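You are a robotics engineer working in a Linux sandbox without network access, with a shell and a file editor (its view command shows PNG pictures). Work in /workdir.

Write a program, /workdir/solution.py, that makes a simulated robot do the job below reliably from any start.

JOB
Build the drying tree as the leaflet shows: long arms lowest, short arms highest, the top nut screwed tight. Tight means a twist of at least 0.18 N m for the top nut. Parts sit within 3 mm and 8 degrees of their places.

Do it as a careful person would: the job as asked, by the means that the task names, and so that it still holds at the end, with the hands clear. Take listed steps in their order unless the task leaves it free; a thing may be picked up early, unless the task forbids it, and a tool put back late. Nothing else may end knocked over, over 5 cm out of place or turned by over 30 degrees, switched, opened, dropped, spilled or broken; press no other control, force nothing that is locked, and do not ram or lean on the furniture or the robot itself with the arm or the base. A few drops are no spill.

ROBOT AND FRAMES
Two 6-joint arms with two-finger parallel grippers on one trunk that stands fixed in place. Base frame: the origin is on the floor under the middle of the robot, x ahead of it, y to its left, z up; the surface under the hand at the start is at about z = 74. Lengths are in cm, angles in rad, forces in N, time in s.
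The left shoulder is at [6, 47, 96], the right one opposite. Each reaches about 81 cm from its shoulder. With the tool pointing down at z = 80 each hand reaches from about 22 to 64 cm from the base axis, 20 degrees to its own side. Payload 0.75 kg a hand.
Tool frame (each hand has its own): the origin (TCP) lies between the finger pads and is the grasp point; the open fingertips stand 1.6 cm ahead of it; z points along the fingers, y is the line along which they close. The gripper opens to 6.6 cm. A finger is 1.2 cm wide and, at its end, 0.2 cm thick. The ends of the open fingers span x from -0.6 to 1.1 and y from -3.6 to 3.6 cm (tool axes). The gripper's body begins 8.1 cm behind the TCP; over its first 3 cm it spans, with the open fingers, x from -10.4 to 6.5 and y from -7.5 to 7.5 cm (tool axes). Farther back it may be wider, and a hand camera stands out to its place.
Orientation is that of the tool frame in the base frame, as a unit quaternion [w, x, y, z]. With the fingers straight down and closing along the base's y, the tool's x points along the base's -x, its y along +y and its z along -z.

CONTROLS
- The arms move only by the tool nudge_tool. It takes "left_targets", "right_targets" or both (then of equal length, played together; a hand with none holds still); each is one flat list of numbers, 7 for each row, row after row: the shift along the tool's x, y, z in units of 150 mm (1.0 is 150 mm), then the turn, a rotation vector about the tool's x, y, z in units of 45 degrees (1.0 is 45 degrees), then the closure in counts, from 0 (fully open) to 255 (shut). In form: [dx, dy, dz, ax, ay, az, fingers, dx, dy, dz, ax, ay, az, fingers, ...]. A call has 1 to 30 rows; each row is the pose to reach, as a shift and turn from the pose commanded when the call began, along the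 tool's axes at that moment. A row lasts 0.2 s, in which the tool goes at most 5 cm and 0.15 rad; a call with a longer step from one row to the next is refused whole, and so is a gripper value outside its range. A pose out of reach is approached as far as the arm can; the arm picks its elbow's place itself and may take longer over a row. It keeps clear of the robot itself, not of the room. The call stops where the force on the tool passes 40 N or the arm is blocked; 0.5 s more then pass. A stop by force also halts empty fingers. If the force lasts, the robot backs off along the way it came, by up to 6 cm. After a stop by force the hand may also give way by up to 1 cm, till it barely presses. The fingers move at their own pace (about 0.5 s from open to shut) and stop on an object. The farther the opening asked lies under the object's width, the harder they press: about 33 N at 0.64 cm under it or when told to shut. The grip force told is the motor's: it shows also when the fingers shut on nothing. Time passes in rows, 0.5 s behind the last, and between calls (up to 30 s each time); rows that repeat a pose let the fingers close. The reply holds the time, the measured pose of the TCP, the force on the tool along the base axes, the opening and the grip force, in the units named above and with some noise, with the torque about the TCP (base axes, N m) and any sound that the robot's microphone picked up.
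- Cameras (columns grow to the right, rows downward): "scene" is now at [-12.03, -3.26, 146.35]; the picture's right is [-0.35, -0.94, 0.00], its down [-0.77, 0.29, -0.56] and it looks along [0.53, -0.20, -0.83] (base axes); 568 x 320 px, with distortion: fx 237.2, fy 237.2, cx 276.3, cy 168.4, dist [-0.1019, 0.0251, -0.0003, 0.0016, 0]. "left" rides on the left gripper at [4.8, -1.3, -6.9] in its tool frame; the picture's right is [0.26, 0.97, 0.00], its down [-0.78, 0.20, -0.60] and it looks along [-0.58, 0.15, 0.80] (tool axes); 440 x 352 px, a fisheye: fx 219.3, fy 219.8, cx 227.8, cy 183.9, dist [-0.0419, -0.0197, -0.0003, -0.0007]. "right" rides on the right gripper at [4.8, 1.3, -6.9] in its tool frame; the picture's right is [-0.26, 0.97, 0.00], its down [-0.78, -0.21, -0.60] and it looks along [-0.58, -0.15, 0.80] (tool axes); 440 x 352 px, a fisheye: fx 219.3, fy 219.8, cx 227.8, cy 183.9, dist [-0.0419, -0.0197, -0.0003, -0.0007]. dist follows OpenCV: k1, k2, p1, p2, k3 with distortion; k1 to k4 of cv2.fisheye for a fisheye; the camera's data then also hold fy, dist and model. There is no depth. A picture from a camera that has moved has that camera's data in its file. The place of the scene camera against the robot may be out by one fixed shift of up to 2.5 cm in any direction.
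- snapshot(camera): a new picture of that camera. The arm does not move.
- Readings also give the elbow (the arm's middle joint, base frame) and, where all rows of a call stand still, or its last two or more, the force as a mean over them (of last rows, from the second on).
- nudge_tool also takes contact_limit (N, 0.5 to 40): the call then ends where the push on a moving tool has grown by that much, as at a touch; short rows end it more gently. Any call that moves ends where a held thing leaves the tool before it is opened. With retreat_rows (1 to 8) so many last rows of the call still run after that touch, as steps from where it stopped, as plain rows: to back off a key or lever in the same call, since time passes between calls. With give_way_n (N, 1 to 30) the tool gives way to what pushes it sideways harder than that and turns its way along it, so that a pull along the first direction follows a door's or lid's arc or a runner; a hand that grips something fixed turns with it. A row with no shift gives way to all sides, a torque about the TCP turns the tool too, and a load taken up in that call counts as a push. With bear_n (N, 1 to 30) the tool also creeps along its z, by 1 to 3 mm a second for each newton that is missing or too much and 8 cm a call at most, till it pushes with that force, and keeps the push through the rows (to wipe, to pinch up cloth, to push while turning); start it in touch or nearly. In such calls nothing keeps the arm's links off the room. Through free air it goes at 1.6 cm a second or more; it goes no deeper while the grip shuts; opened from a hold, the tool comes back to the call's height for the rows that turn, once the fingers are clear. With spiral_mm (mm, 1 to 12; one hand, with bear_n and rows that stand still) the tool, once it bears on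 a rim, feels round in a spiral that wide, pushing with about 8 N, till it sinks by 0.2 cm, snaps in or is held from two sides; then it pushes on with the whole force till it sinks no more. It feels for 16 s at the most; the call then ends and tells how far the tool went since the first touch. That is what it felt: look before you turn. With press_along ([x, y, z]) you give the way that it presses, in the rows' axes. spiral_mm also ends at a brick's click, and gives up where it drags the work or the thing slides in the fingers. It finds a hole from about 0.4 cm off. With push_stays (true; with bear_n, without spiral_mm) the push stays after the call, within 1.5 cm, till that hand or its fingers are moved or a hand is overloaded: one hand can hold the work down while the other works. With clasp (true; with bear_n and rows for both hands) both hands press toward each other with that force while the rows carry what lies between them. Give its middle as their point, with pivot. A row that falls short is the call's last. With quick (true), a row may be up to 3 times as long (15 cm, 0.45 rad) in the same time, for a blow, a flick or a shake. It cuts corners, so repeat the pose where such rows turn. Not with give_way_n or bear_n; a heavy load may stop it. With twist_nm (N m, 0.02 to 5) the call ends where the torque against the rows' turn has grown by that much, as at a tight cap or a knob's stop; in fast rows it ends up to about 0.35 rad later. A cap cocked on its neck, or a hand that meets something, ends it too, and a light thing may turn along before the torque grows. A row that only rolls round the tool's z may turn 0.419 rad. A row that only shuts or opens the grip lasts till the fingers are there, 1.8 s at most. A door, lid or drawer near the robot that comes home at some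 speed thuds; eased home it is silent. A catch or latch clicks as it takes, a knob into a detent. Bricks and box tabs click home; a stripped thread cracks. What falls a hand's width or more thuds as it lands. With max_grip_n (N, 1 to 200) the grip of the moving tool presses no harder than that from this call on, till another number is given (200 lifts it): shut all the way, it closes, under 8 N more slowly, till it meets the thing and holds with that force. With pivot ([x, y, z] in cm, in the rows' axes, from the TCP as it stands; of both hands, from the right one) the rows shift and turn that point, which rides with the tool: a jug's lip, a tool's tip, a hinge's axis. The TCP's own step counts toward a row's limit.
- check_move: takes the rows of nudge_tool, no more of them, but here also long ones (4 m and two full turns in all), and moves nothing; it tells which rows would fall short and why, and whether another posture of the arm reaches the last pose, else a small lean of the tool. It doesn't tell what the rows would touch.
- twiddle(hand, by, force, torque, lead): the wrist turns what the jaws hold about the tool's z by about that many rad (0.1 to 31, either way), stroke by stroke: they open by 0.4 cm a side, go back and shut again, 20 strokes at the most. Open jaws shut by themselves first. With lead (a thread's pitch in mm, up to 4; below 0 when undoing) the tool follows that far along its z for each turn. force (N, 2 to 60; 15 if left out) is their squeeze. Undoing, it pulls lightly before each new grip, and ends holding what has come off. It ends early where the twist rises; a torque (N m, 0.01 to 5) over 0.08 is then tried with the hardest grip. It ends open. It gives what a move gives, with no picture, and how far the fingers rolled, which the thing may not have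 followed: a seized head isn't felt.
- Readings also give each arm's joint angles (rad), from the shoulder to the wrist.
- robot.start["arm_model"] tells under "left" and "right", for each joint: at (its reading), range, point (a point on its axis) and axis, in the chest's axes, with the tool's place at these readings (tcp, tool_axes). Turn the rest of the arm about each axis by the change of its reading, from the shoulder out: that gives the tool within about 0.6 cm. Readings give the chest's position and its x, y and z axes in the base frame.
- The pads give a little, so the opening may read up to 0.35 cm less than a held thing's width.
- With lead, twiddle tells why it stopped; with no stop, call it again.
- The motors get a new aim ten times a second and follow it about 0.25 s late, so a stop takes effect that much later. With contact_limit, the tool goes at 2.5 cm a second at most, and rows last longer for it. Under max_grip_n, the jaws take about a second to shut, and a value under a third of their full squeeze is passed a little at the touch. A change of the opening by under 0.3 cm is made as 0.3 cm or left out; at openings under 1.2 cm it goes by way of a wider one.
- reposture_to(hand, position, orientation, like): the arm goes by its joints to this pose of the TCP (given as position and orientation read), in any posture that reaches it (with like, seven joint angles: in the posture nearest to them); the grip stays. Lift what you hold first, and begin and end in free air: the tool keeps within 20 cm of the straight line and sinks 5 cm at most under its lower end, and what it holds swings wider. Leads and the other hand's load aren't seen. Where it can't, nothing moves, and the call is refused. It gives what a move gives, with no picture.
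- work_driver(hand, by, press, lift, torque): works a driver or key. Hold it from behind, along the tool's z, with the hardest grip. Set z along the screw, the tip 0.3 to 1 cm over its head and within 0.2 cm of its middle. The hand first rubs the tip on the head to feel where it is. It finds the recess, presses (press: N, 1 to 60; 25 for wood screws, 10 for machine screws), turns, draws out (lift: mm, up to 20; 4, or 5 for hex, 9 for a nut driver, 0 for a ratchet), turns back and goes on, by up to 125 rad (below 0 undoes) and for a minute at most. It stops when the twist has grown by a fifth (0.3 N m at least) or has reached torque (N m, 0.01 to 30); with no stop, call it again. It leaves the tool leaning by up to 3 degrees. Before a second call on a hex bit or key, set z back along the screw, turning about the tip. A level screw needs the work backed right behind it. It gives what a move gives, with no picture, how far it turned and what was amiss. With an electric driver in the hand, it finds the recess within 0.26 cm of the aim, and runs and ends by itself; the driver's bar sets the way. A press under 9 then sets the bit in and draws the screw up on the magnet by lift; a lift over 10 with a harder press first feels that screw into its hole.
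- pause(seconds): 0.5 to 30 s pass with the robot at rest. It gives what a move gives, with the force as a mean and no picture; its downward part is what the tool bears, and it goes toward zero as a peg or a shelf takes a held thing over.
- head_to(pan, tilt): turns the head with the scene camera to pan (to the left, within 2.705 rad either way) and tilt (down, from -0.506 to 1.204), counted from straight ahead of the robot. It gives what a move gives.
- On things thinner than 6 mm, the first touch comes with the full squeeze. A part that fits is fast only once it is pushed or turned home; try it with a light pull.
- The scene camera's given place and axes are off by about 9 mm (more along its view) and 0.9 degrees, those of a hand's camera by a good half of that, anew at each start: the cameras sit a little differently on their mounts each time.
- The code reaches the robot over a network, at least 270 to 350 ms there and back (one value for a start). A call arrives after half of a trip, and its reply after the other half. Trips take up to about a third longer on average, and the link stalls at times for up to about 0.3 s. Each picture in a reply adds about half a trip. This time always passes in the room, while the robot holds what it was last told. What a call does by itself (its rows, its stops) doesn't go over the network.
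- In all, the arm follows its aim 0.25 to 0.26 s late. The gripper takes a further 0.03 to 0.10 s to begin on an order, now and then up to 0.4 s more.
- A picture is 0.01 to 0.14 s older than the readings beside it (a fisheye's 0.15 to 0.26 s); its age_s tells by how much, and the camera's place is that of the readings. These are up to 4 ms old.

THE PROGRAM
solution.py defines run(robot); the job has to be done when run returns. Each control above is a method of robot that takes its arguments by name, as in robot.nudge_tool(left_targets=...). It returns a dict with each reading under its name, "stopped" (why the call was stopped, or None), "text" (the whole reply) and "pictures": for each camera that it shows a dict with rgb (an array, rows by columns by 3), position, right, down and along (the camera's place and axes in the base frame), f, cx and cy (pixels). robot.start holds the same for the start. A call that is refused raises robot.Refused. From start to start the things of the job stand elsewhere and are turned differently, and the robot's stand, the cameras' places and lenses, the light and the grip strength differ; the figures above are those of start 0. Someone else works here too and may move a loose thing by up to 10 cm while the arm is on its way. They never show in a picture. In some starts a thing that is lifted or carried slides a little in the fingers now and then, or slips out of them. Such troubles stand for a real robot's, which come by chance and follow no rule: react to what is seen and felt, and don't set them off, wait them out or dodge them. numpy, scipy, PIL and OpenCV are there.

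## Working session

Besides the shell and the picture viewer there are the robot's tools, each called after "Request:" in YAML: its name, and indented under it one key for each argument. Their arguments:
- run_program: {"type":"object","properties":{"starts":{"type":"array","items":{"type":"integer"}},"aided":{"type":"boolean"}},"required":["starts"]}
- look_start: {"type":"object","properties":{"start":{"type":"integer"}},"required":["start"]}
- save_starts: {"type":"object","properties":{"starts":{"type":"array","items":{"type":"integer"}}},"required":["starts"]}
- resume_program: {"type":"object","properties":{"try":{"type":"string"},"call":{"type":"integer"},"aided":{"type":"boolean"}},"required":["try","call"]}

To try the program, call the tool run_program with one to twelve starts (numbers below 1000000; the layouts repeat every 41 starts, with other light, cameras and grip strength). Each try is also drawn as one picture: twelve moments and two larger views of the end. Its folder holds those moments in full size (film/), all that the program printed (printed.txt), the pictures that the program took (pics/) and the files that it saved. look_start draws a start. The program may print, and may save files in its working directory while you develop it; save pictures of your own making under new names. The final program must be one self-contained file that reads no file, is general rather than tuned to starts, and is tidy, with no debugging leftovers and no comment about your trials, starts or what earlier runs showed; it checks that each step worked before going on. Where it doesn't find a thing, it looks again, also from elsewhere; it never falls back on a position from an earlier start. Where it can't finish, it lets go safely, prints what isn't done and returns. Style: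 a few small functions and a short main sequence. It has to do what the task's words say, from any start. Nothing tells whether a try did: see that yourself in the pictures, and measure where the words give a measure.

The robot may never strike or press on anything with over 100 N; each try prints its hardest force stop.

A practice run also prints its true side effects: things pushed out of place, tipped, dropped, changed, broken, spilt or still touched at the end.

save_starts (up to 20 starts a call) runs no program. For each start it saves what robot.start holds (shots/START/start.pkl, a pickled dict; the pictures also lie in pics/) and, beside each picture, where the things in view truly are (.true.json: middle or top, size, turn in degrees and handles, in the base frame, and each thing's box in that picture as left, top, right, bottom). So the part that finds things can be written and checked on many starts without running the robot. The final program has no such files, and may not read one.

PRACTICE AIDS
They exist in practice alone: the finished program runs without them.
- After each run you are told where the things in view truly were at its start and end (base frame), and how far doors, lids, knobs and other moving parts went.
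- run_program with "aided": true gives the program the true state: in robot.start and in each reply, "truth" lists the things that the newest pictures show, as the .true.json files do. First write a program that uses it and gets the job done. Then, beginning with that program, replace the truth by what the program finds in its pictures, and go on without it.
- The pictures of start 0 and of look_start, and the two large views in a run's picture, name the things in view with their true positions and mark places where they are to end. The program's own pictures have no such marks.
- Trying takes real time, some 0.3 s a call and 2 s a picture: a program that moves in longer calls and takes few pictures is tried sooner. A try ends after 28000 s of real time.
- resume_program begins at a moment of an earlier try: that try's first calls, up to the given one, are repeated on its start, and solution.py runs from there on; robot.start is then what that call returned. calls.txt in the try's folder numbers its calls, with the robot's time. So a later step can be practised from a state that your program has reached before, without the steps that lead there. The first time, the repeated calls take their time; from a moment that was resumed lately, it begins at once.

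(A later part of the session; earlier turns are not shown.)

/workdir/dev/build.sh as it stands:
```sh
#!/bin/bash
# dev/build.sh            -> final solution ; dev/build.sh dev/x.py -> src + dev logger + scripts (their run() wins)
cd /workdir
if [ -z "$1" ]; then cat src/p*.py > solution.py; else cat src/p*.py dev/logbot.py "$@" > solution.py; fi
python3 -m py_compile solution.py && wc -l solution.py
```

```bash
cd /workdir && cat src/p8c_planning.py src/p9_main.py
```

```text
# ------------------------------------------------------------------ planning the tree and the room for it

HANDOVER, HOPELESS = 2.0, 9.0  # the strain of passing a part on, and of having to put it down again


def seating(tree, kind):
    """The part of a tree that the next one of a kind goes onto, and the places on it that are still free."""
    base = [part for part in tree if part.kind in (["hub"] if "arm" in kind else ["foot", "post", "top post"])][-1]
    return base, [place for place in places_on(base, kind)
                  if all(length(gap(part.T, base.T @ place)[:3]) > 1 for part in tree if part.kind == kind)]


def completed(tree):
    """The tree as it will be."""
    tree = list(tree)
    for kind in ORDER[len(tree):]:
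        base, places = seating(tree, kind)
        tree.append(Part(kind, base.T @ places[0]))
    return tree


def handy(hand, part, foot):
    """Whether a hand is near enough to the foot to fit a part; an arm it can always pass on."""
    return "arm" in part.kind or length((foot.T[:3, 3] - hand.shoulder)[:2]) < {"nut": 49, "dish": 69}.get(part.kind, 62)


def lifting_room(scene, part):
    """For some ways to lift a part straight up if no other lay about: the hand, and the balls that it passes through."""
    if getattr(part, "lifted_from", None) is not part.T:
        ways, part.lifted_from, part.rooms = pickings(scene.imagined(without=scene.loose), part), part.T, []
        for hand in scene.hands:
            own = [grip for _, its_hand, grip in ways if its_hand is hand]
            for grip in own[:6] + own[6::len(own) // 18 + 1]:
                postures = [joints_for(hand.side, raised(part.T, height) @ inverse(grip.hold)) for height in (0, 4, 8, 12)]
                balls = [hand.balls(q, min(grip.width + SPARE, OPEN)) for q in postures]
                part.rooms.append((hand, np.vstack([np.r_[some[:-14:2], some[-14:-3]] for some in balls])))
    return part.rooms


def shut_in(scene, parts, tree):
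    """Those of some parts that a tree would keep from being lifted straight up by a hand that can use them."""
    bulk = Bulk(tree)

    def free(part):
        rising = np.vstack([part.skin[::2] + height * UP for height in np.arange(0, 16, 1.5)])
        return bulk.distance(rising).min() > 0.7 and any(
            handy(hand, part, tree[0]) and (bulk.distance(room[:, :3]) - room[:, 3]).min() > 1.1 for hand, room in part.rooms)

    return [part for part in parts if lifting_room(scene, part) and not free(part)]


def next_places(scene, kind):
    """The base for the next part of a kind, and those places on it that shut in the fewest of its fellows."""
    built = scene.planned[:ORDER.index(kind, len(scene.tree))]
    base, places = seating(built, kind)
    if "arm" in kind and base in scene.tree:
        fellows = [part for part in scene.loose if part.kind == kind]
        harm = [len(shut_in(scene, fellows, built + [Part(kind, base.T @ place)])) for place in places]
        places = [place for place, count in zip(places, harm) if count == min(harm)]
    return base, places


def fitting(scene, hand, kind, seat, grip, hold):
    """The strain of fitting a part that is held so on a seat (a base and places), and the easiest of those places."""
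    base, places = seat
    total, k = placing(Space(scene, hand, other=NOTHING), grip, hold, [base.T @ place for place in places], mouths_of(base, kind)[0])
    return (total if grip.fits else np.inf), places[k]


def fitting_grips(scene, kind):
    """For each hand the grips with which it can fit the next part of a kind, easiest first, with their strain."""
    seat, found = next_places(scene, kind), {}
    for hand in scene.hands:
        strains = [(grip, fitting(scene, hand, kind, seat, grip, grip.hold)[0]) for grip in grips(kind) if grip.fits]
        found[hand] = dict(sorted((pair for pair in strains if pair[1] < np.inf), key=lambda pair: pair[1]))
    return found


def rating(scene, kind):
    """A function that tells how much work is left once a hand has a part of this kind in some grip."""
    usable = fitting_grips(scene, kind)

    @cache
    def ranking(hand, passes):
        return sorted((grip for grip in grips(kind) if work(hand, grip, passes) < HOPELESS), key=lambda grip: work(hand, grip, passes))

    @cache
    def work(hand, grip, passes=2 * ("arm" in kind)):
        if grip in usable[hand] or not passes:
            return usable[hand].get(grip, HOPELESS)
        return next((HANDOVER + work(scene.other(hand), taken, passes - 1) for taken in ranking(scene.other(hand), passes - 1)
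                     if room_between(hand, grip.hold, grip.width, taken) > 1.3), HOPELESS)

    return work


# ------------------------------------------------------------------ moving loose parts

def covered(scene, part):
    rising = np.vstack([part.skin + height * UP for height in np.arange(0.7, 4, 0.7)])
    return Bulk([other for other in scene.parts if other is not part]).distance(rising).min() < -0.2


def liftings(scene, parts, work=lambda hand, grip: 0):
    """The ways to lift one of some parts, best first; a way that has been tried counts as worse."""
    ways = [(total + work(hand, grip) + scene.tries[part, hand, grip] + 0.5 * scene.tries[part, hand], hand, part, grip)
            for part in parts if not covered(scene, part) for total, hand, grip in pickings(scene, part)]
    return sorted(ways, key=lambda way: way[0])


def lift(scene, ways, parts):
    """Picks a part up in the best of some ways; if there is none, picks up what is in the way of the parts."""
    if not ways:
        near = sorted((part for part in scene.loose if part.kind != "foot"), key=lambda part: Bulk(parts).distance(part.skin).min())
        near = [part for part in near if part not in parts][:5]
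        ways = liftings(scene, [part for part in near if liftings(scene.imagined(without=[part]), parts)]) or liftings(scene, near[:2])
    if not ways:
        raise NoWay(f"no hand can get at the {parts[0].kind}")
    _, hand, part, grip = ways[0]
    take_from_table(scene, hand, part, grip)
    hand.glide(raised(hand.tool, 3.5), speed=0.8)


def rests(kind):
    """The ways in which a part is put on the table."""
    shape = SHAPES[kind]
    turns = [spin(0, np.pi / 2), spin(0, -np.pi / 2), spin(1, 1.85 / shape.high[0, 0])] if "arm" in kind else [np.eye(4)]
    return [raised(T, TABLE - carry(T, shape.points)[:, 2].min()) for T in turns]


def free_spots(scene, hand):
    """Places for the held part that the hand reaches, clear of all things and of the planned tree: (strain, part there)."""
    kind, chance, space = hand.held.kind, scene.chance, Space(scene, hand, other=NOTHING)
    empty, planned, ways = space.fitted(hand.width + SPARE), Bulk(scene.planned), rests(kind)
    for _ in range(4000):
        part = Part(kind, pose(chance.uniform((26, -62, 0), (64, 62, 0)), chance.uniform(-np.pi, np.pi) * UP) @ ways[chance.integers(len(ways))])
        T, skin = part.T @ inverse(hand.hold), part.skin
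        if hand.room(joints_for(hand.side, T)) > 0.08 and skin[:, 0].min() > 25 and abs(skin[:, 1]).max() < 64:
            room = min(space.bulk.distance(skin).min(), planned.distance(skin).min(), space.gaps(layer(0, skin), table=False).min())
            if room > 2 and (total := strain(empty, (T, backed(T, 3.5), raised(T, 3)), (0.05, 0.7, 0.7))) < np.inf:
                yield total + 0.25 * max(7 - room, 0) + 0.01 * length(part.middle - hand.held.middle), part


def best_spot(scene, hand):
    """Where the held part is out of the way and easy to fetch when its turn comes, or else easy for the other hand to move on."""
    kind, work = hand.held.kind, rating(scene, hand.held.kind)
    stage = scene.planned[:len(ORDER) - 1 - ORDER[::-1].index(kind)]
    now, then = scene.imagined(without=[hand.held]), scene.imagined(stage[len(scene.tree):], [hand.held])

    def fetching(part):
        later = not shut_in(then, [part], stage)
        return 5 * (not later) + min([way[0] for way in liftings(then if later else now, [part], work)], default=20)

    spots = sorted(itertools.islice(free_spots(scene, hand), 200), key=lambda spot: spot[0])
    across = sorted(spots, key=lambda spot: spot[0] + 0.2 * length(spot[1].middle - scene.other(hand).shoulder))
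    outside = itertools.islice((spot for spot in spots[:60] if not shut_in(then, [spot[1]], stage)), 10)
    if not spots:
        raise NoWay(f"there is no room to put the {kind} down")
    return min([*outside, *across[:8]], key=lambda spot: spot[0] + fetching(spot[1]))[1].T


def set_down(scene, hand):
    """Puts the held part on the table."""
    part = hand.held
    park(scene, scene.other(hand))
    check_hold(scene, hand, [scene.look(hand)])
    goal = raised(best_spot(scene, hand), 0.05)
    travel(scene, hand, joints_for(hand.side, raised(goal, 3) @ inverse(hand.hold)))
    check_hold(scene, hand, [scene.look(hand)])
    hand.glide(raised(goal, 0.6), hand.hold)
    hand.settle(goal, hand.hold)
    let_go(hand, SPARE)
    part.T = raised(goal, -0.05)


def clear_away(scene, in_the_way):
    """Sets parts aside for as long as a function names some that are in the way; none is moved more than thrice."""
    while parts := [part for part in in_the_way() if scene.tries[part] < 3]:
        ways = sorted(liftings(scene, parts), key=lambda way: not handy(way[1], way[2], scene.planned[0]))
        scene.tries.update([ways[0][2]] if ways else parts)
        with suppress(NoWay):
            lift(scene, ways, parts)
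        if scene.holder:
            set_down(scene, scene.holder)


def fetch(scene, kind):
    """Gets a part of this kind into a hand that can fit it; those that the tree would shut in come first."""
    for _ in range(10):
        hand = scene.holder
        if hand is None:
            parts, work = [part for part in scene.loose if part.kind == kind], rating(scene, kind)
            if not parts:
                raise Trouble(f"no {kind} has been found")
            lift(scene, liftings(scene, shut_in(scene, parts, scene.planned), work) or liftings(scene, parts, work), parts)
        elif hand.held.kind != kind:
            set_down(scene, hand)
        elif fitting(scene, hand, kind, next_places(scene, kind), hand.grip, hand.hold)[0] < np.inf:
            return hand
        else:
            work = partial(rating(scene, kind), scene.other(hand))
            if not ("arm" in kind and hand_over(scene, hand, sorted((grip for grip in grips(kind) if work(grip) < HOPELESS), key=work))):
                set_down(scene, hand)
    raise Trouble(f"the {kind} cannot be taken so that it can be fitted")


# ------------------------------------------------------------------ the foot's site

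REACH = 46.5  # how far from its shoulder a hand can turn the nut on the finished tree


def way_to(foot, site):
    """The foot at some points of the straight way to a site."""
    way = gap(foot.T, site)
    return [Part("foot", nudged(foot.T, foot.T[:3, 3], way * share)) for share in np.linspace(1, 0, int(length(way[:2]) / 3) + 1, False)]


def on_the_way(scene, way):
    """The loose parts that the foot, or the hand on it, would meet on a way."""
    bulk = Bulk(way)
    return [part for part in scene.loose
            if part.kind != "foot" and bulk.distance(part.skin).min() < (2 if "post" in part.kind else 0.8)]


def choose_site(scene, foot):
    """Where the foot is to stand: within a hand's reach for the nut, no arm pointing at its shoulder, little to clear away."""
    sites, space = [], Space(scene.imagined(without=scene.parts), scene.hands[0], other=NOTHING)
    for hand, far, bearing in itertools.product(scene.hands, (REACH, REACH - 1.5, REACH - 3), np.arange(0.3, 1.1, 0.025)):
        bearing *= MIRROR[hand.side][1, 1]
        place = hand.shoulder[:2] + far * spin(2, bearing)[:2, 0]
        for yaw in bearing + np.array([1, 3]) * np.pi / 8:
            turn = (yaw - screw(foot.T)[5] + np.pi / 4) % (np.pi / 2) - np.pi / 4
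            site = pose((*place, TABLE), (screw(foot.T)[5] + turn) * UP)
            way = way_to(foot, site)
            if place[0] > 30.5 and space.gaps(np.array([(*part.T[:2, 3], TABLE + 1, 8) for part in way]), table=False).min() > 0.5:
                sites.append((0.04 * length(place - foot.T[:2, 3]) + 0.7 * abs(turn)
                              + 0.12 * length(place - scene.other(hand).shoulder[:2]) + 2 * (hand.side == "left"), site))
    best = (np.inf, None)
    for cost, site in sorted(sites, key=lambda pair: pair[0]):
        if cost < best[0]:
            tree, others = completed([Part("foot", site)]), [part for part in scene.loose if part.kind not in ("foot", "dish")]
            early = [part for part in others if part.kind == "long arm"]
            moved = {*on_the_way(scene, way_to(foot, site)), *shut_in(scene, early, tree[:4]),
                     *shut_in(scene, [part for part in others if part not in early], tree)}
            best = min(best, (cost + sum(3 if "arm" in part.kind and part.T[2, 2] > 0.9 else 1 for part in moved), site),
                       key=lambda pair: pair[0])
    if best[1] is None:
        raise NoWay("the foot cannot be slid to within reach")
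    return best[1]


def drag(scene, foot, goal):
    """Slides the foot, which is too heavy to carry, by its collar; the jaws close along the way that it goes."""
    way, ways = gap(foot.T, goal), []
    for total, hand, grip in pickings(scene, foot):
        start, end = foot.T @ inverse(grip.hold), goal @ inverse(grip.hold)
        total += strain(Space(scene, hand, [foot], NOTHING).fitted(grip.width + SPARE), (end, backed(end, 3.5)), (0.05, 0.7))
        if total < np.inf and abs(joints_for(hand.side, start) - joints_for(hand.side, end)).max() < 1.5:
            ways.append((total + 3 * abs(start[:3, 0] @ unit(way[:3])) + 0.3 * scene.tries[foot, hand, grip], hand, grip))
    if not ways:
        raise NoWay("no hand can slide the foot")
    _, hand, grip = min(ways, key=lambda way: way[0])
    take_from_table(scene, hand, foot, grip)
    start, pull = foot.T, 4 * UP + 3 * unit(way[:3])
    way = gap(start, goal)
    for share in [*np.linspace(0, 1, int(max(length(way[:3]) / 1.3, abs(way[5]) / 0.1)) + 2)[1:], 1, 1, 1]:
        to = nudged(start, start[:3, 3], way * share)
        aim = joints_for(hand.side, to @ inverse(hand.hold))
        aim += FRICTION * np.sign(aim - hand.q) + hand.effort(pull, hand.hold)
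        hand.play(np.linspace(hand.q + hand.lead, aim, 6)[1:], pressing=True)
        miss = gap(foot.T, to)[:3] * [1, 1, 0]
        pull = (pull + miss).clip(-16, 16)
        if share == 1 and length(miss) < 0.4:
            break
    let_go(hand, SPARE)
    foot.T = pose((*foot.T[:2, 3], TABLE), screw(foot.T)[5] * UP)
    find_near(scene, foot, [scene.look(hand)], leeway((0.6, 0.6, 0.2), (0.005, 0.005, 0.3)))


# ------------------------------------------------------------------ the job

def place_foot(scene):
    foot = next((part for part in scene.parts if part.kind == "foot"), None)
    if foot is None:
        raise Trouble("no foot has been found")
    site = choose_site(scene, foot)
    way = way_to(foot, site)
    scene.planned = completed([Part("foot", site)]) + way
    clear_away(scene, lambda: on_the_way(scene, way))
    if on_the_way(scene, way):
        raise Trouble("no room can be made for the foot")
    for _ in range(10):
        miss = gap(foot.T, site)
        if length(miss[:2]) < 0.9 and abs(miss[5]) < 0.16:
            return scene.tree.append(foot)
        stages = max(np.ceil(length(miss[:2]) / 8), 1)
        drag(scene, foot, nudged(foot.T, foot.T[:3, 3], miss * [1, 1, 0, 0, 0, 1] / stages))
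    raise Trouble("the foot does not come to its site")


def add_part(scene, kind):
    """Makes room for the next part, fetches it and fits it."""
    scene.planned = completed(scene.tree)
    stage = scene.planned[:ORDER.index(kind) + 4 if "arm" in kind else len(scene.tree) + 1]
    clear_away(scene, lambda: shut_in(scene, [part for part in scene.loose if part.kind != kind], stage))
    for _ in range(4):
        hand = fetch(scene, kind)
        part, (base, places) = hand.held, next_places(scene, kind)
        place, mouths = fitting(scene, hand, kind, (base, places), hand.grip, hand.hold)[1], mouths_of(base, kind)
        line_up(scene, hand, base, place, mouths[0])
        goal = base.T @ place
        if all(thread(hand, goal @ pose((0, 0, mouth)), 0.38 if kind == "nut" else 0.62) for mouth in mouths):
            if kind == "nut":
                screw_down(scene, hand, goal)
            else:
                push_home(scene, hand, base, place)
            part.T = goal
            return scene.tree.append(part)
        hand.glide(goal @ pose((0, 0, mouths[0] + 1.2)), hand.hold)
    raise Trouble(f"the {kind} does not go onto the {base.kind}")


def recover(scene, trouble):
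    """Empties the hands and looks at how things stand now."""
    while scene.holder:
        set_down(scene, scene.holder)
    part = trouble.part if isinstance(trouble, Lost) else None
    if part in scene.loose:
        scene.parts.remove(part)
    look_again(scene, part and part.middle)


def build(scene, kind):
    """One step of the leaflet, tried again after each trouble."""
    trouble = None
    for _ in range(8):
        try:
            if trouble:
                recover(scene, trouble)
            return place_foot(scene) if kind == "foot" else add_part(scene, kind)
        except Trouble as new:
            trouble = new
    raise trouble


def withdraw(scene):
    """Puts down what the hands hold and takes them clear."""
    for hand in scene.hands:
        with suppress(Trouble):
            if hand.held:
                set_down(scene, hand)
        with suppress(Trouble):
            hand.held = None
            hand.jaws(OPEN)
            park(scene, hand)


def run(robot):
    scene = Scene(robot)
    try:
        survey(scene)
        for kind in ORDER:
            build(scene, kind)
    except Trouble as trouble:
        print(f"Not finished: {trouble}. Still to be fitted: {', '.join(ORDER[len(scene.tree):])}.")
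    withdraw(scene)
```

```bash
cd /workdir && dev/build.sh dev/trace.py dev/job.py && ls runs | tail -5 && df -h /workdir | tail -1 && free -m
```

```text
2012 solution.py
031_start2
031_start3
031_start4
031_start5
031_start6
/dev/vda        252G  2.3G   79G   3% /
               total        used        free      shared  buff/cache   available
Mem:            3984         328        3594          13         284        3656
Swap:              0           0           0
```

Request:
run_program:
  starts: [0,1,3,5,4,6]
  aided: true

```text
start 0: the program ran to its end; ended at 1213 s after 511 calls; force stops 0; side effects: tree dish is still touched; picture: runs/032_start0/film.png
truly, at the start (base frame, cm): drying tree foot middle [45.8, -5.0, 76.9], turned -90.0 degrees; drip dish middle [57.0, 22.9, 74.8], turned -93.0 degrees; post middle [59.6, -22.0, 80.1], turned -96.0 degrees; hub middle [67.0, -38.2, 75.0], turned -105.0 degrees; long arm middle [36.4, 16.6, 76.5], turned 7.0 degrees; long arm middle [32.0, -18.9, 74.6], turned 179.0 degrees; long arm middle [35.9, 20.2, 76.5], turned 7.0 degrees; long arm middle [38.6, -29.9, 76.5], turned 6.0 degrees; post middle [55.8, -29.9, 80.1], turned -59.0 degrees; hub middle [61.9, -52.6, 75.0], turned -2.0 degrees; medium arm middle [32.3, 7.1, 74.6], turned 21.0 degrees; medium arm middle [37.5, -33.6, 76.5], turned 6.0 degrees; medium arm middle [46.0, 29.7, 74.6], turned 37.0 degrees; medium arm middle [37.9, -37.2, 76.5], turned 6.0 degrees; threaded top post middle [64.1, -25.9, 79.5], turned -83.0 degrees; hub middle [37.9, -56.2, 75.0], turned -5.0 degrees
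truly, at the end (base frame, cm): drying tree foot middle [30.4, -8.1, 76.9], turned -92.0 degrees; drip dish middle [35.0, -8.4, 84.3], turned -104.0 degrees; post middle [59.6, -22.0, 80.1], turned -96.0 degrees; hub middle [67.0, -38.2, 75.0], turned -105.0 degrees; long arm middle [36.4, 16.6, 76.5], turned 7.0 degrees; long arm middle [32.0, -18.9, 74.6], turned 179.0 degrees; long arm middle [35.9, 20.2, 76.5], turned 7.0 degrees; long arm middle [38.6, -29.9, 76.5], turned 6.0 degrees; post middle [55.8, -29.9, 80.1], turned -59.0 degrees; hub middle [61.9, -52.6, 75.0], turned -2.0 degrees; medium arm middle [32.3, 7.1, 74.6], turned 21.0 degrees; medium arm middle [37.5, -33.6, 76.5], turned 6.0 degrees; medium arm middle [46.0, 29.7, 74.6], turned 37.0 degrees; medium arm middle [37.9, -37.2, 76.5], turned 6.0 degrees; threaded top post middle [64.1, -25.9, 79.5], turned -83.0 degrees; hub middle [37.9, -56.2, 75.0], turned -5.0 degrees
1 parts {'troubles': 6}
Traceback (most recent call last):
  File "solution.py", line 1960, in wrapper
    out = fn(*a, **k)
  File "solution.py", line 1960, in wrapper
    out = fn(*a, **k)
  File "solution.py", line 1875, in build
    recover(scene, trouble)
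    ~~~~~~~^^^^^^^^^^^^^^^^
  File "solution.py", line 2003, in recover
    if COUNT['troubles'] >= PATIENCE: _say(s, f'GIVING UP at {t}'); raise RuntimeError(f'too many troubles, the last: {t}')
                                                                    ^^^^^^^^^^^^^^^^^^^^^^^^^^^^^^^^^^^^^^^^^^^^^^^^^^^^^^^
RuntimeError: too many troubles, the last: the foot is not where it was seen
[511] end; real 1172 s, cpu 142 s, 295 MB

start 1: the program ran to its end; ended at 3011 s after 1316 calls; force stops 5, the hardest at 47 N; side effects: tree arm00 is still touched; tree hub2 is still touched; picture: runs/032_start1/film.png
truly, at the start (base frame, cm): drying tree foot middle [41.1, -0.9, 76.9], turned 80.0 degrees; drip dish middle [58.4, 19.5, 74.8], turned -90.0 degrees; post middle [51.1, -22.4, 80.1], turned -66.0 degrees; hub middle [62.2, 3.8, 75.0], turned 80.0 degrees; long arm middle [35.4, -19.7, 74.6], turned -2.0 degrees; long arm middle [33.2, -26.7, 76.5], turned 0.0 degrees; long arm middle [34.4, 19.6, 76.5], turned 3.0 degrees; long arm middle [33.2, -30.3, 76.5], turned 0.0 degrees; post middle [62.8, -20.5, 80.1], turned -95.0 degrees; hub middle [75.2, -33.7, 75.0], turned 117.0 degrees; medium arm middle [32.7, 23.1, 76.5], turned 3.0 degrees; medium arm middle [35.7, -51.8, 74.6], turned 6.0 degrees; medium arm middle [49.1, 34.5, 74.6], turned 137.0 degrees; medium arm middle [31.6, -37.5, 76.5], turned 0.0 degrees; threaded top post middle [60.1, -37.1, 79.5], turned -55.0 degrees; hub middle [49.0, -34.6, 75.0], turned -27.0 degrees
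truly, at the end (base frame, cm): drying tree foot middle [41.1, -1.0, 76.9], turned 128.0 degrees; drip dish middle [41.0, -1.0, 76.0], turned -20.0 degrees; post middle [41.1, -0.9, 83.2], turned 127.0 degrees; hub middle [62.2, 3.8, 75.0], turned 80.0 degrees; long arm middle [51.7, -3.4, 86.4], turned -15.0 degrees; long arm middle [39.4, -11.4, 86.7], turned -100.0 degrees; long arm middle [34.4, 19.6, 76.5], turned 3.0 degrees; long arm middle [45.0, 0.6, 77.2], turned -34.0 degrees; post middle [62.8, -20.5, 80.1], turned -95.0 degrees; hub middle [75.2, -33.7, 75.0], turned 117.0 degrees; medium arm middle [32.7, 23.1, 76.5], turned 3.0 degrees; medium arm middle [35.7, -51.8, 74.6], turned 6.0 degrees; medium arm middle [31.6, -37.5, 76.5], turned 0.0 degrees; threaded top post middle [60.1, -37.1, 79.5], turned -55.0 degrees; hub middle [41.2, -0.8, 85.6], turned 80.0 degrees; short arm middle [30.9, 30.2, 76.5], turned 3.0 degrees
4 parts {'pecks': np.int64(52), 'troubles': 6}
Traceback (most recent call last):
  File "solution.py", line 1960, in wrapper
    out = fn(*a, **k)
  File "solution.py", line 1960, in wrapper
    out = fn(*a, **k)
  File "solution.py", line 1875, in build
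    recover(scene, trouble)
    ~~~~~~~^^^^^^^^^^^^^^^^
  File "solution.py", line 2003, in recover
    if COUNT['troubles'] >= PATIENCE: _say(s, f'GIVING UP at {t}'); raise RuntimeError(f'too many troubles, the last: {t}')
                                                                    ^^^^^^^^^^^^^^^^^^^^^^^^^^^^^^^^^^^^^^^^^^^^^^^^^^^^^^^
RuntimeError: too many troubles, the last: the long arm has slipped from the left hand
[1316] end; real 2801 s, cpu 201 s, 312 MB

start 3: the program ran to its end; ended at 1954 s after 868 calls; force stops 0; side effects: tree arm03 is still touched; picture: runs/032_start3/film.png
truly, at the start (base frame, cm): drying tree foot middle [50.7, -0.3, 76.9], turned 95.0 degrees; drip dish middle [51.2, 25.9, 74.8], turned 169.0 degrees; post middle [59.3, -13.1, 80.1], turned -101.0 degrees; hub middle [27.0, -9.6, 75.0], turned -139.0 degrees; long arm middle [23.2, 5.2, 75.5], turned -92.0 degrees; long arm middle [30.9, -23.0, 76.5], turned -7.0 degrees; long arm middle [30.1, 6.2, 74.6], turned -21.0 degrees; long arm middle [30.5, -26.6, 76.5], turned -7.0 degrees; post middle [48.0, -24.1, 80.1], turned -59.0 degrees; hub middle [43.0, -14.7, 75.0], turned 14.0 degrees; medium arm middle [31.1, 28.2, 76.5], turned -2.0 degrees; medium arm middle [28.6, -29.9, 76.5], turned -7.0 degrees; medium arm middle [31.2, 31.8, 76.5], turned -2.0 degrees; medium arm middle [28.1, -33.5, 76.5], turned -7.0 degrees; threaded top post middle [43.7, -33.0, 79.5], turned -82.0 degrees; hub middle [63.5, -34.4, 75.0], turned 41.0 degrees
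truly, at the end (base frame, cm): drying tree foot middle [32.0, -9.5, 76.9], turned 85.0 degrees; drip dish middle [32.0, -9.5, 76.0], turned -19.0 degrees; hub middle [39.2, -48.9, 75.0], turned 123.0 degrees; long arm middle [42.2, 49.8, 74.6], turned 117.0 degrees; long arm middle [39.2, -17.7, 85.9], turned -50.0 degrees; long arm middle [56.2, 49.9, 74.6], turned -75.0 degrees; long arm middle [40.4, -2.5, 86.0], turned 41.0 degrees; post middle [32.1, -9.5, 83.2], turned 175.0 degrees; hub middle [56.1, -45.7, 75.0], turned -119.0 degrees; medium arm middle [31.1, 28.2, 76.5], turned -2.0 degrees; medium arm middle [28.6, -29.9, 76.5], turned -7.0 degrees; medium arm middle [31.2, 31.8, 76.5], turned -2.0 degrees; medium arm middle [28.1, -33.5, 76.5], turned -7.0 degrees; threaded top post middle [43.7, -33.0, 79.5], turned -82.0 degrees; hub middle [32.1, -9.5, 85.5], turned -50.0 degrees; short arm middle [29.8, 35.5, 76.5], turned -2.0 degrees
5 parts {'troubles': 6, 'pecks': np.int64(18)}
Traceback (most recent call last):
  File "solution.py", line 1960, in wrapper
    out = fn(*a, **k)
  File "solution.py", line 1960, in wrapper
    out = fn(*a, **k)
  File "solution.py", line 1875, in build
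    recover(scene, trouble)
    ~~~~~~~^^^^^^^^^^^^^^^^
  File "solution.py", line 2003, in recover
    if COUNT['troubles'] >= PATIENCE: _say(s, f'GIVING UP at {t}'); raise RuntimeError(f'too many troubles, the last: {t}')
                                                                    ^^^^^^^^^^^^^^^^^^^^^^^^^^^^^^^^^^^^^^^^^^^^^^^^^^^^^^^
RuntimeError: too many troubles, the last: the long arm does not go home
[868] end; real 1924 s, cpu 190 s, 303 MB

start 5: the program ran to its end; ended at 1869 s after 835 calls; force stops 0; side effects: none; picture: runs/032_start5/film.png
truly, at the start (base frame, cm): drying tree foot middle [38.0, -6.8, 76.9], turned 73.0 degrees; drip dish middle [51.0, 14.2, 74.8], turned 70.0 degrees; post middle [48.3, -28.5, 80.1], turned -85.0 degrees; hub middle [56.0, -7.2, 75.0], turned -59.0 degrees; long arm middle [30.3, 15.2, 76.5], turned -17.0 degrees; long arm middle [31.4, -23.6, 76.5], turned -6.0 degrees; long arm middle [31.4, 18.6, 76.5], turned -17.0 degrees; long arm middle [31.0, -27.2, 76.5], turned -6.0 degrees; post middle [60.2, -18.7, 80.1], turned -66.0 degrees; hub middle [70.6, -32.8, 75.0], turned -61.0 degrees; medium arm middle [31.0, 22.5, 76.5], turned -17.0 degrees; medium arm middle [29.1, -30.6, 76.5], turned -6.0 degrees; medium arm middle [32.1, 26.0, 76.5], turned -17.0 degrees; medium arm middle [28.7, -34.2, 76.5], turned -6.0 degrees; threaded top post middle [44.6, -23.1, 79.5], turned -53.0 degrees; hub middle [49.4, -38.1, 75.0], turned 153.0 degrees
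truly, at the end (base frame, cm): drying tree foot middle [26.9, -19.4, 76.9], turned 88.0 degrees; drip dish middle [26.9, -19.4, 76.0], turned 131.0 degrees; post middle [23.6, -18.0, 77.1], turned 132.0 degrees; hub middle [26.8, -19.5, 85.5], turned -137.0 degrees; long arm middle [30.3, 15.2, 76.5], turned -17.0 degrees; long arm middle [18.9, -27.0, 85.9], turned -137.0 degrees; long arm middle [31.4, 18.6, 76.5], turned -17.0 degrees; long arm middle [29.6, 2.5, 74.6], turned 167.0 degrees; post middle [26.8, -19.5, 83.2], turned 178.0 degrees; medium arm middle [31.0, 22.5, 76.5], turned -17.0 degrees; medium arm middle [28.6, -36.3, 76.5], turned -3.0 degrees; medium arm middle [32.1, 26.0, 76.5], turned -17.0 degrees; medium arm middle [28.4, -39.9, 76.5], turned -3.0 degrees; threaded top post middle [52.1, -20.8, 79.5], turned -109.0 degrees; hub middle [49.4, -38.1, 75.0], turned 153.0 degrees; short arm middle [31.7, 29.8, 76.5], turned -17.0 degrees
4 parts {'troubles': 6, 'pecks': np.int64(16)}
Traceback (most recent call last):
  File "solution.py", line 1960, in wrapper
    out = fn(*a, **k)
  File "solution.py", line 1960, in wrapper
    out = fn(*a, **k)
  File "solution.py", line 1875, in build
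    recover(scene, trouble)
    ~~~~~~~^^^^^^^^^^^^^^^^
  File "solution.py", line 2003, in recover
    if COUNT['troubles'] >= PATIENCE: _say(s, f'GIVING UP at {t}'); raise RuntimeError(f'too many troubles, the last: {t}')
                                                                    ^^^^^^^^^^^^^^^^^^^^^^^^^^^^^^^^^^^^^^^^^^^^^^^^^^^^^^^
RuntimeError: too many troubles, the last: the long arm has slipped from the right hand
[835] end; real 1838 s, cpu 170 s, 302 MB

start 4: the program ran to its end; ended at 1410 s after 573 calls; force stops 0; side effects: tree dish is still touched; picture: runs/032_start4/film.png
truly, at the start (base frame, cm): drying tree foot middle [50.0, 11.9, 76.9], turned 99.0 degrees; drip dish middle [52.3, 42.3, 74.8], turned -74.0 degrees; post middle [53.5, -10.3, 80.1], turned -79.0 degrees; hub middle [46.5, -12.4, 75.0], turned 166.0 degrees; long arm middle [28.7, 25.0, 74.6], turned -19.0 degrees; long arm middle [30.5, -10.4, 76.5], turned 0.0 degrees; long arm middle [31.5, 35.6, 76.5], turned 0.0 degrees; long arm middle [30.5, -14.0, 76.5], turned 0.0 degrees; post middle [62.7, -10.6, 80.1], turned -124.0 degrees; hub middle [27.8, 3.0, 75.0], turned 94.0 degrees; medium arm middle [30.0, 39.2, 76.5], turned 0.0 degrees; medium arm middle [45.5, -33.4, 74.6], turned -91.0 degrees; medium arm middle [30.0, 42.8, 76.5], turned 0.0 degrees; medium arm middle [42.9, -18.6, 74.6], turned -15.0 degrees; threaded top post middle [54.3, -24.1, 79.5], turned -86.0 degrees; hub middle [26.9, -35.7, 75.0], turned -67.0 degrees
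truly, at the end (base frame, cm): drying tree foot middle [31.1, 8.2, 76.9], turned 98.0 degrees; drip dish middle [28.8, 13.1, 83.7], turned 174.0 degrees; post middle [53.5, -10.3, 80.1], turned -79.0 degrees; hub middle [46.5, -12.4, 75.0], turned 166.0 degrees; long arm middle [28.7, 25.0, 74.6], turned -19.0 degrees; long arm middle [30.5, -10.4, 76.5], turned 0.0 degrees; long arm middle [31.5, 35.6, 76.5], turned 0.0 degrees; long arm middle [30.5, -14.0, 76.5], turned 0.0 degrees; post middle [62.7, -10.6, 80.1], turned -124.0 degrees; hub middle [37.4, -51.2, 75.0], turned -121.0 degrees; medium arm middle [30.0, 39.2, 76.5], turned 0.0 degrees; medium arm middle [45.5, -33.4, 74.6], turned -91.0 degrees; medium arm middle [30.0, 42.8, 76.5], turned 0.0 degrees; medium arm middle [42.9, -18.6, 74.6], turned -15.0 degrees; threaded top post middle [54.3, -24.1, 79.5], turned -86.0 degrees; hub middle [26.9, -35.7, 75.0], turned -67.0 degrees
1 parts {'troubles': 6}
Traceback (most recent call last):
  File "solution.py", line 1960, in wrapper
    out = fn(*a, **k)
  File "solution.py", line 1960, in wrapper
    out = fn(*a, **k)
  File "solution.py", line 1875, in build
    recover(scene, trouble)
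    ~~~~~~~^^^^^^^^^^^^^^^^
  File "solution.py", line 2003, in recover
    if COUNT['troubles'] >= PATIENCE: _say(s, f'GIVING UP at {t}'); raise RuntimeError(f'too many troubles, the last: {t}')
                                                                    ^^^^^^^^^^^^^^^^^^^^^^^^^^^^^^^^^^^^^^^^^^^^^^^^^^^^^^^
RuntimeError: too many troubles, the last: the foot is not where it was seen
[573] end; real 1300 s, cpu 180 s, 296 MB

start 6: the program ran to its end; ended at 1173 s after 475 calls; force stops 0; side effects: tree dish is still touched; picture: runs/032_start6/film.png
truly, at the start (base frame, cm): drying tree foot middle [33.4, -5.3, 76.9], turned 153.0 degrees; drip dish middle [50.0, 22.5, 74.8], turned 92.0 degrees; post middle [59.5, -18.0, 80.1], turned -88.0 degrees; hub middle [55.5, -38.3, 75.0], turned -162.0 degrees; long arm middle [28.1, 12.7, 74.6], turned 3.0 degrees; long arm middle [32.4, -20.1, 76.5], turned -3.0 degrees; long arm middle [31.5, 25.6, 76.5], turned 0.0 degrees; long arm middle [32.2, -23.7, 76.5], turned -3.0 degrees; post middle [56.8, -29.1, 80.1], turned -111.0 degrees; hub middle [45.0, -34.4, 75.0], turned 2.0 degrees; medium arm middle [30.0, 29.2, 76.5], turned 0.0 degrees; medium arm middle [30.5, -27.2, 76.5], turned -3.0 degrees; medium arm middle [35.0, 54.2, 74.6], turned -47.0 degrees; medium arm middle [30.3, -30.8, 76.5], turned -3.0 degrees; threaded top post middle [65.1, -30.1, 79.5], turned -100.0 degrees; hub middle [29.0, -48.7, 75.0], turned 149.0 degrees
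truly, at the end (base frame, cm): drying tree foot middle [31.3, -8.1, 76.9], turned 161.0 degrees; drip dish middle [29.6, -10.3, 82.5], turned 146.0 degrees; post middle [59.5, -18.0, 80.1], turned -88.0 degrees; hub middle [55.5, -38.3, 75.0], turned -162.0 degrees; long arm middle [28.1, 12.7, 74.6], turned 3.0 degrees; long arm middle [32.4, -20.1, 76.5], turned -3.0 degrees; long arm middle [31.5, 25.6, 76.5], turned 0.0 degrees; long arm middle [32.2, -23.7, 76.5], turned -3.0 degrees; post middle [56.8, -29.1, 80.1], turned -111.0 degrees; hub middle [45.0, -34.4, 75.0], turned 2.0 degrees; medium arm middle [30.0, 29.2, 76.5], turned 0.0 degrees; medium arm middle [30.5, -27.2, 76.5], turned -3.0 degrees; medium arm middle [30.3, -30.8, 76.5], turned -3.0 degrees; threaded top post middle [65.1, -30.1, 79.5], turned -100.0 degrees; hub middle [29.0, -48.7, 75.0], turned 149.0 degrees; short arm middle [28.5, 36.4, 76.5], turned 0.0 degrees
1 parts {'troubles': 6}
Traceback (most recent call last):
  File "solution.py", line 1960, in wrapper
    out = fn(*a, **k)
  File "solution.py", line 1960, in wrapper
    out = fn(*a, **k)
  File "solution.py", line 1875, in build
    recover(scene, trouble)
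    ~~~~~~~^^^^^^^^^^^^^^^^
  File "solution.py", line 2003, in recover
    if COUNT['troubles'] >= PATIENCE: _say(s, f'GIVING UP at {t}'); raise RuntimeError(f'too many troubles, the last: {t}')
                                                                    ^^^^^^^^^^^^^^^^^^^^^^^^^^^^^^^^^^^^^^^^^^^^^^^^^^^^^^^
RuntimeError: too many troubles, the last: the foot is not where it was seen
[475] end; real 1135 s, cpu 148 s, 295 MB
```

```bash
cd /workdir && cut -c1-230 runs/032_start0/trace.txt | head -60
```

```text
[92|195s|56c] surveyed, missing {}
[92|195s|56c] 1 foot
[92|195s|62c]   site [31.12 -7.87 -0.18] from [46.34 -4.69  0.01]
[92|195s|62c]   take foot@46,-5 right tilt 11 w2.6 fit at [0.  0.  2.2]
[95|233s|63c] TROUBLE Lost: the foot is not where it was seen  <build place_foot drag take_from_table take find_near>
[124|305s|66c]   looked again, missing {}
[124|305s|69c]   site [31.12 -7.87 -0.18] from [50.99  1.24 -0.01]
[124|305s|69c]   take foot@51,1 left tilt 23 w2.6 fit at [0.  0.  2.2]
[128|319s|69c]       near foot [-0.08 -0.23  0.11] [-1.2 -0.3  7.2] share 0.75
[130|321s|69c]       near foot [ 0.02 -0.01  0.  ] [ 0.5  0.5 -7.5] share 0.83
[135|329s|69c]     taken pad off [-0.02  0.    0.07] turn [ 1.3 -0.9  0.3] w 2.56
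[145|346s|69c]       near foot [0.   0.1  0.17] [0.1 0.2 5. ] share 0.75
[145|346s|69c]   dragged to [44.34 -1.75  0.05] goal [44.37 -1.8  -0.07]
[145|346s|70c]   take foot@44,-2 left tilt 22 w2.6 fit at [-0.   0.   2.2]
[152|367s|70c]       near foot [ 0.02  0.2  -0.11] [-0.3 -0.3  1.6] share 0.71
[154|369s|70c]       near foot [ 0.03 -0.04  0.02] [0.4 0.2 0.4] share 0.66
[157|375s|70c]     taken pad off [-0.01 -0.09  0.06] turn [0.1 1.2 0.1] w 2.55
[170|397s|70c]       near foot [0.06 0.01 0.1 ] [0.1 0.1 8.4] share 0.61
[170|397s|70c]   dragged to [37.12 -5.32  0.09] goal [37.73 -4.81 -0.06]
[173|408s|71c]   take foot@37,-5 right tilt 0 w2.6 fit at [-0.  -0.   2.2]
[177|417s|71c]       near foot [ 0.13  0.04 -0.2 ] [-0.1 -0.5  0.7] share 0.92
[179|419s|71c]       near foot [-0.01 -0.   -0.01] [0.  0.1 0.1] share 0.84
[183|426s|71c]     taken pad off [-0.03 -0.09 -0.  ] turn [ 0.1 -0.6 -0.1] w 2.55
[193|444s|71c]       near foot [ 0.04 -0.02 -0.1 ] [ 0.1 -0.4  8.4] share 0.78
[193|444s|71c]   dragged to [30.98 -7.93 -0.04] goal [31.12 -7.87 -0.18]
[193|444s|71c] 2 dish
[195|454s|74c]   take dish@57,23 left tilt 11 w3.6 fit at [ 0.  -0.   1.3]
[200|467s|74c]       near dish [ 0.02 -0.07 -0.01] [-0.3 -0.4  1.1] share 0.83
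[202|469s|74c]       near dish [-0.01 -0.    0.01] [-0.1  0.1  0.7] share 0.83
[205|475s|74c]     taken pad off [ 0.13 -0.06  0.09] turn [ 0.3 -0.7  0.3] w 3.5
[211|492s|74c]       hold True pad [ 0.01  0.07 -0.  ] turn [-0.3  0.2 -0.1] w 3.5
[215|497s|75c] TROUBLE Lost: the foot is not where it was seen  <build add_part line_up>
[216|497s|75c]       hold True pad [ 0.  0. -0.] turn [ 0.  0. -0.] w 3.5
[221|519s|83c]       hold True pad [ 0.    0.02 -0.  ] turn [ 0.1  0.1 -0.1] w 3.5
[227|531s|83c]   put dish@44,49
[260|620s|85c]   looked again, missing {}
[260|620s|88c]   take dish@44,49 left tilt 11 w3.6 fit at [0.  0.  1.3]
[263|628s|88c]       near dish [ 0.13  0.27 -0.17] [ 0.5 -0.3 -0.6] share 0.93
[265|631s|88c]       near dish [-0.   -0.03  0.01] [-0.1 -0.   0.1] share 0.92
[268|636s|88c]     taken pad off [0.12 0.   0.03] turn [-0.  -0.9  0. ] w 3.42
[274|650s|88c]       hold True pad [-0.07  0.13  0.05] turn [-0.1 -0.  -0.1] w 3.42
[278|656s|89c] TROUBLE Lost: the foot is not where it was seen  <build add_part line_up>
[279|656s|89c]       hold True pad [-0.01  0.   -0.  ] turn [0.1 0.  0. ] w 3.42
[284|678s|97c]       hold True pad [-0.01  0.01 -0.  ] turn [0.1 0.1 0. ] w 3.42
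[289|688s|97c]   put dish@44,49
[321|769s|99c]   looked again, missing {}
[321|769s|102c]   take dish@44,49 left tilt 11 w3.6 fit at [-0.   0.   1.3]
[324|778s|102c]       near dish [-0.14  0.11 -0.2 ] [ 0.2  0.6 -0.9] share 0.92
[326|780s|102c]       near dish [0.01 0.   0.  ] [ 0.  -0.1 -0.1] share 0.92
[330|787s|102c]     taken pad off [-0.   -0.03  0.03] turn [ 0.1 -0.5 -0.1] w 3.44
[336|801s|102c]       hold True pad [-0.02  0.01  0.05] turn [-0.1 -0.2  0. ] w 3.44
[340|806s|103c] TROUBLE Lost: the foot is not where it was seen  <build add_part line_up>
[341|806s|103c]       hold True pad [ 0.  0. -0.] turn [-0.1  0.  -0. ] w 3.44
[345|825s|112c]       hold SLID True pad [ 0.02 -0.02  0.42] turn [-0.1  0.6 -0. ] w 3.42
[350|834s|112c]   put dish@46,49
[378|901s|114c]   looked again, missing {}
[378|901s|117c]   take dish@46,49 left tilt 11 w3.6 fit at [-0.   0.   1.3]
[381|910s|117c]       near dish [ 0.15 -0.2  -0.22] [-0.5  0.5  0.4] share 0.88
[383|913s|117c]       near dish [ 0.   -0.01  0.  ] [-0.1  0.   0.7] share 0.86
[386|918s|117c]     taken pad off [ 0.   -0.01  0.05] turn [ 0.3 -0.9  0.1] w 3.42
```

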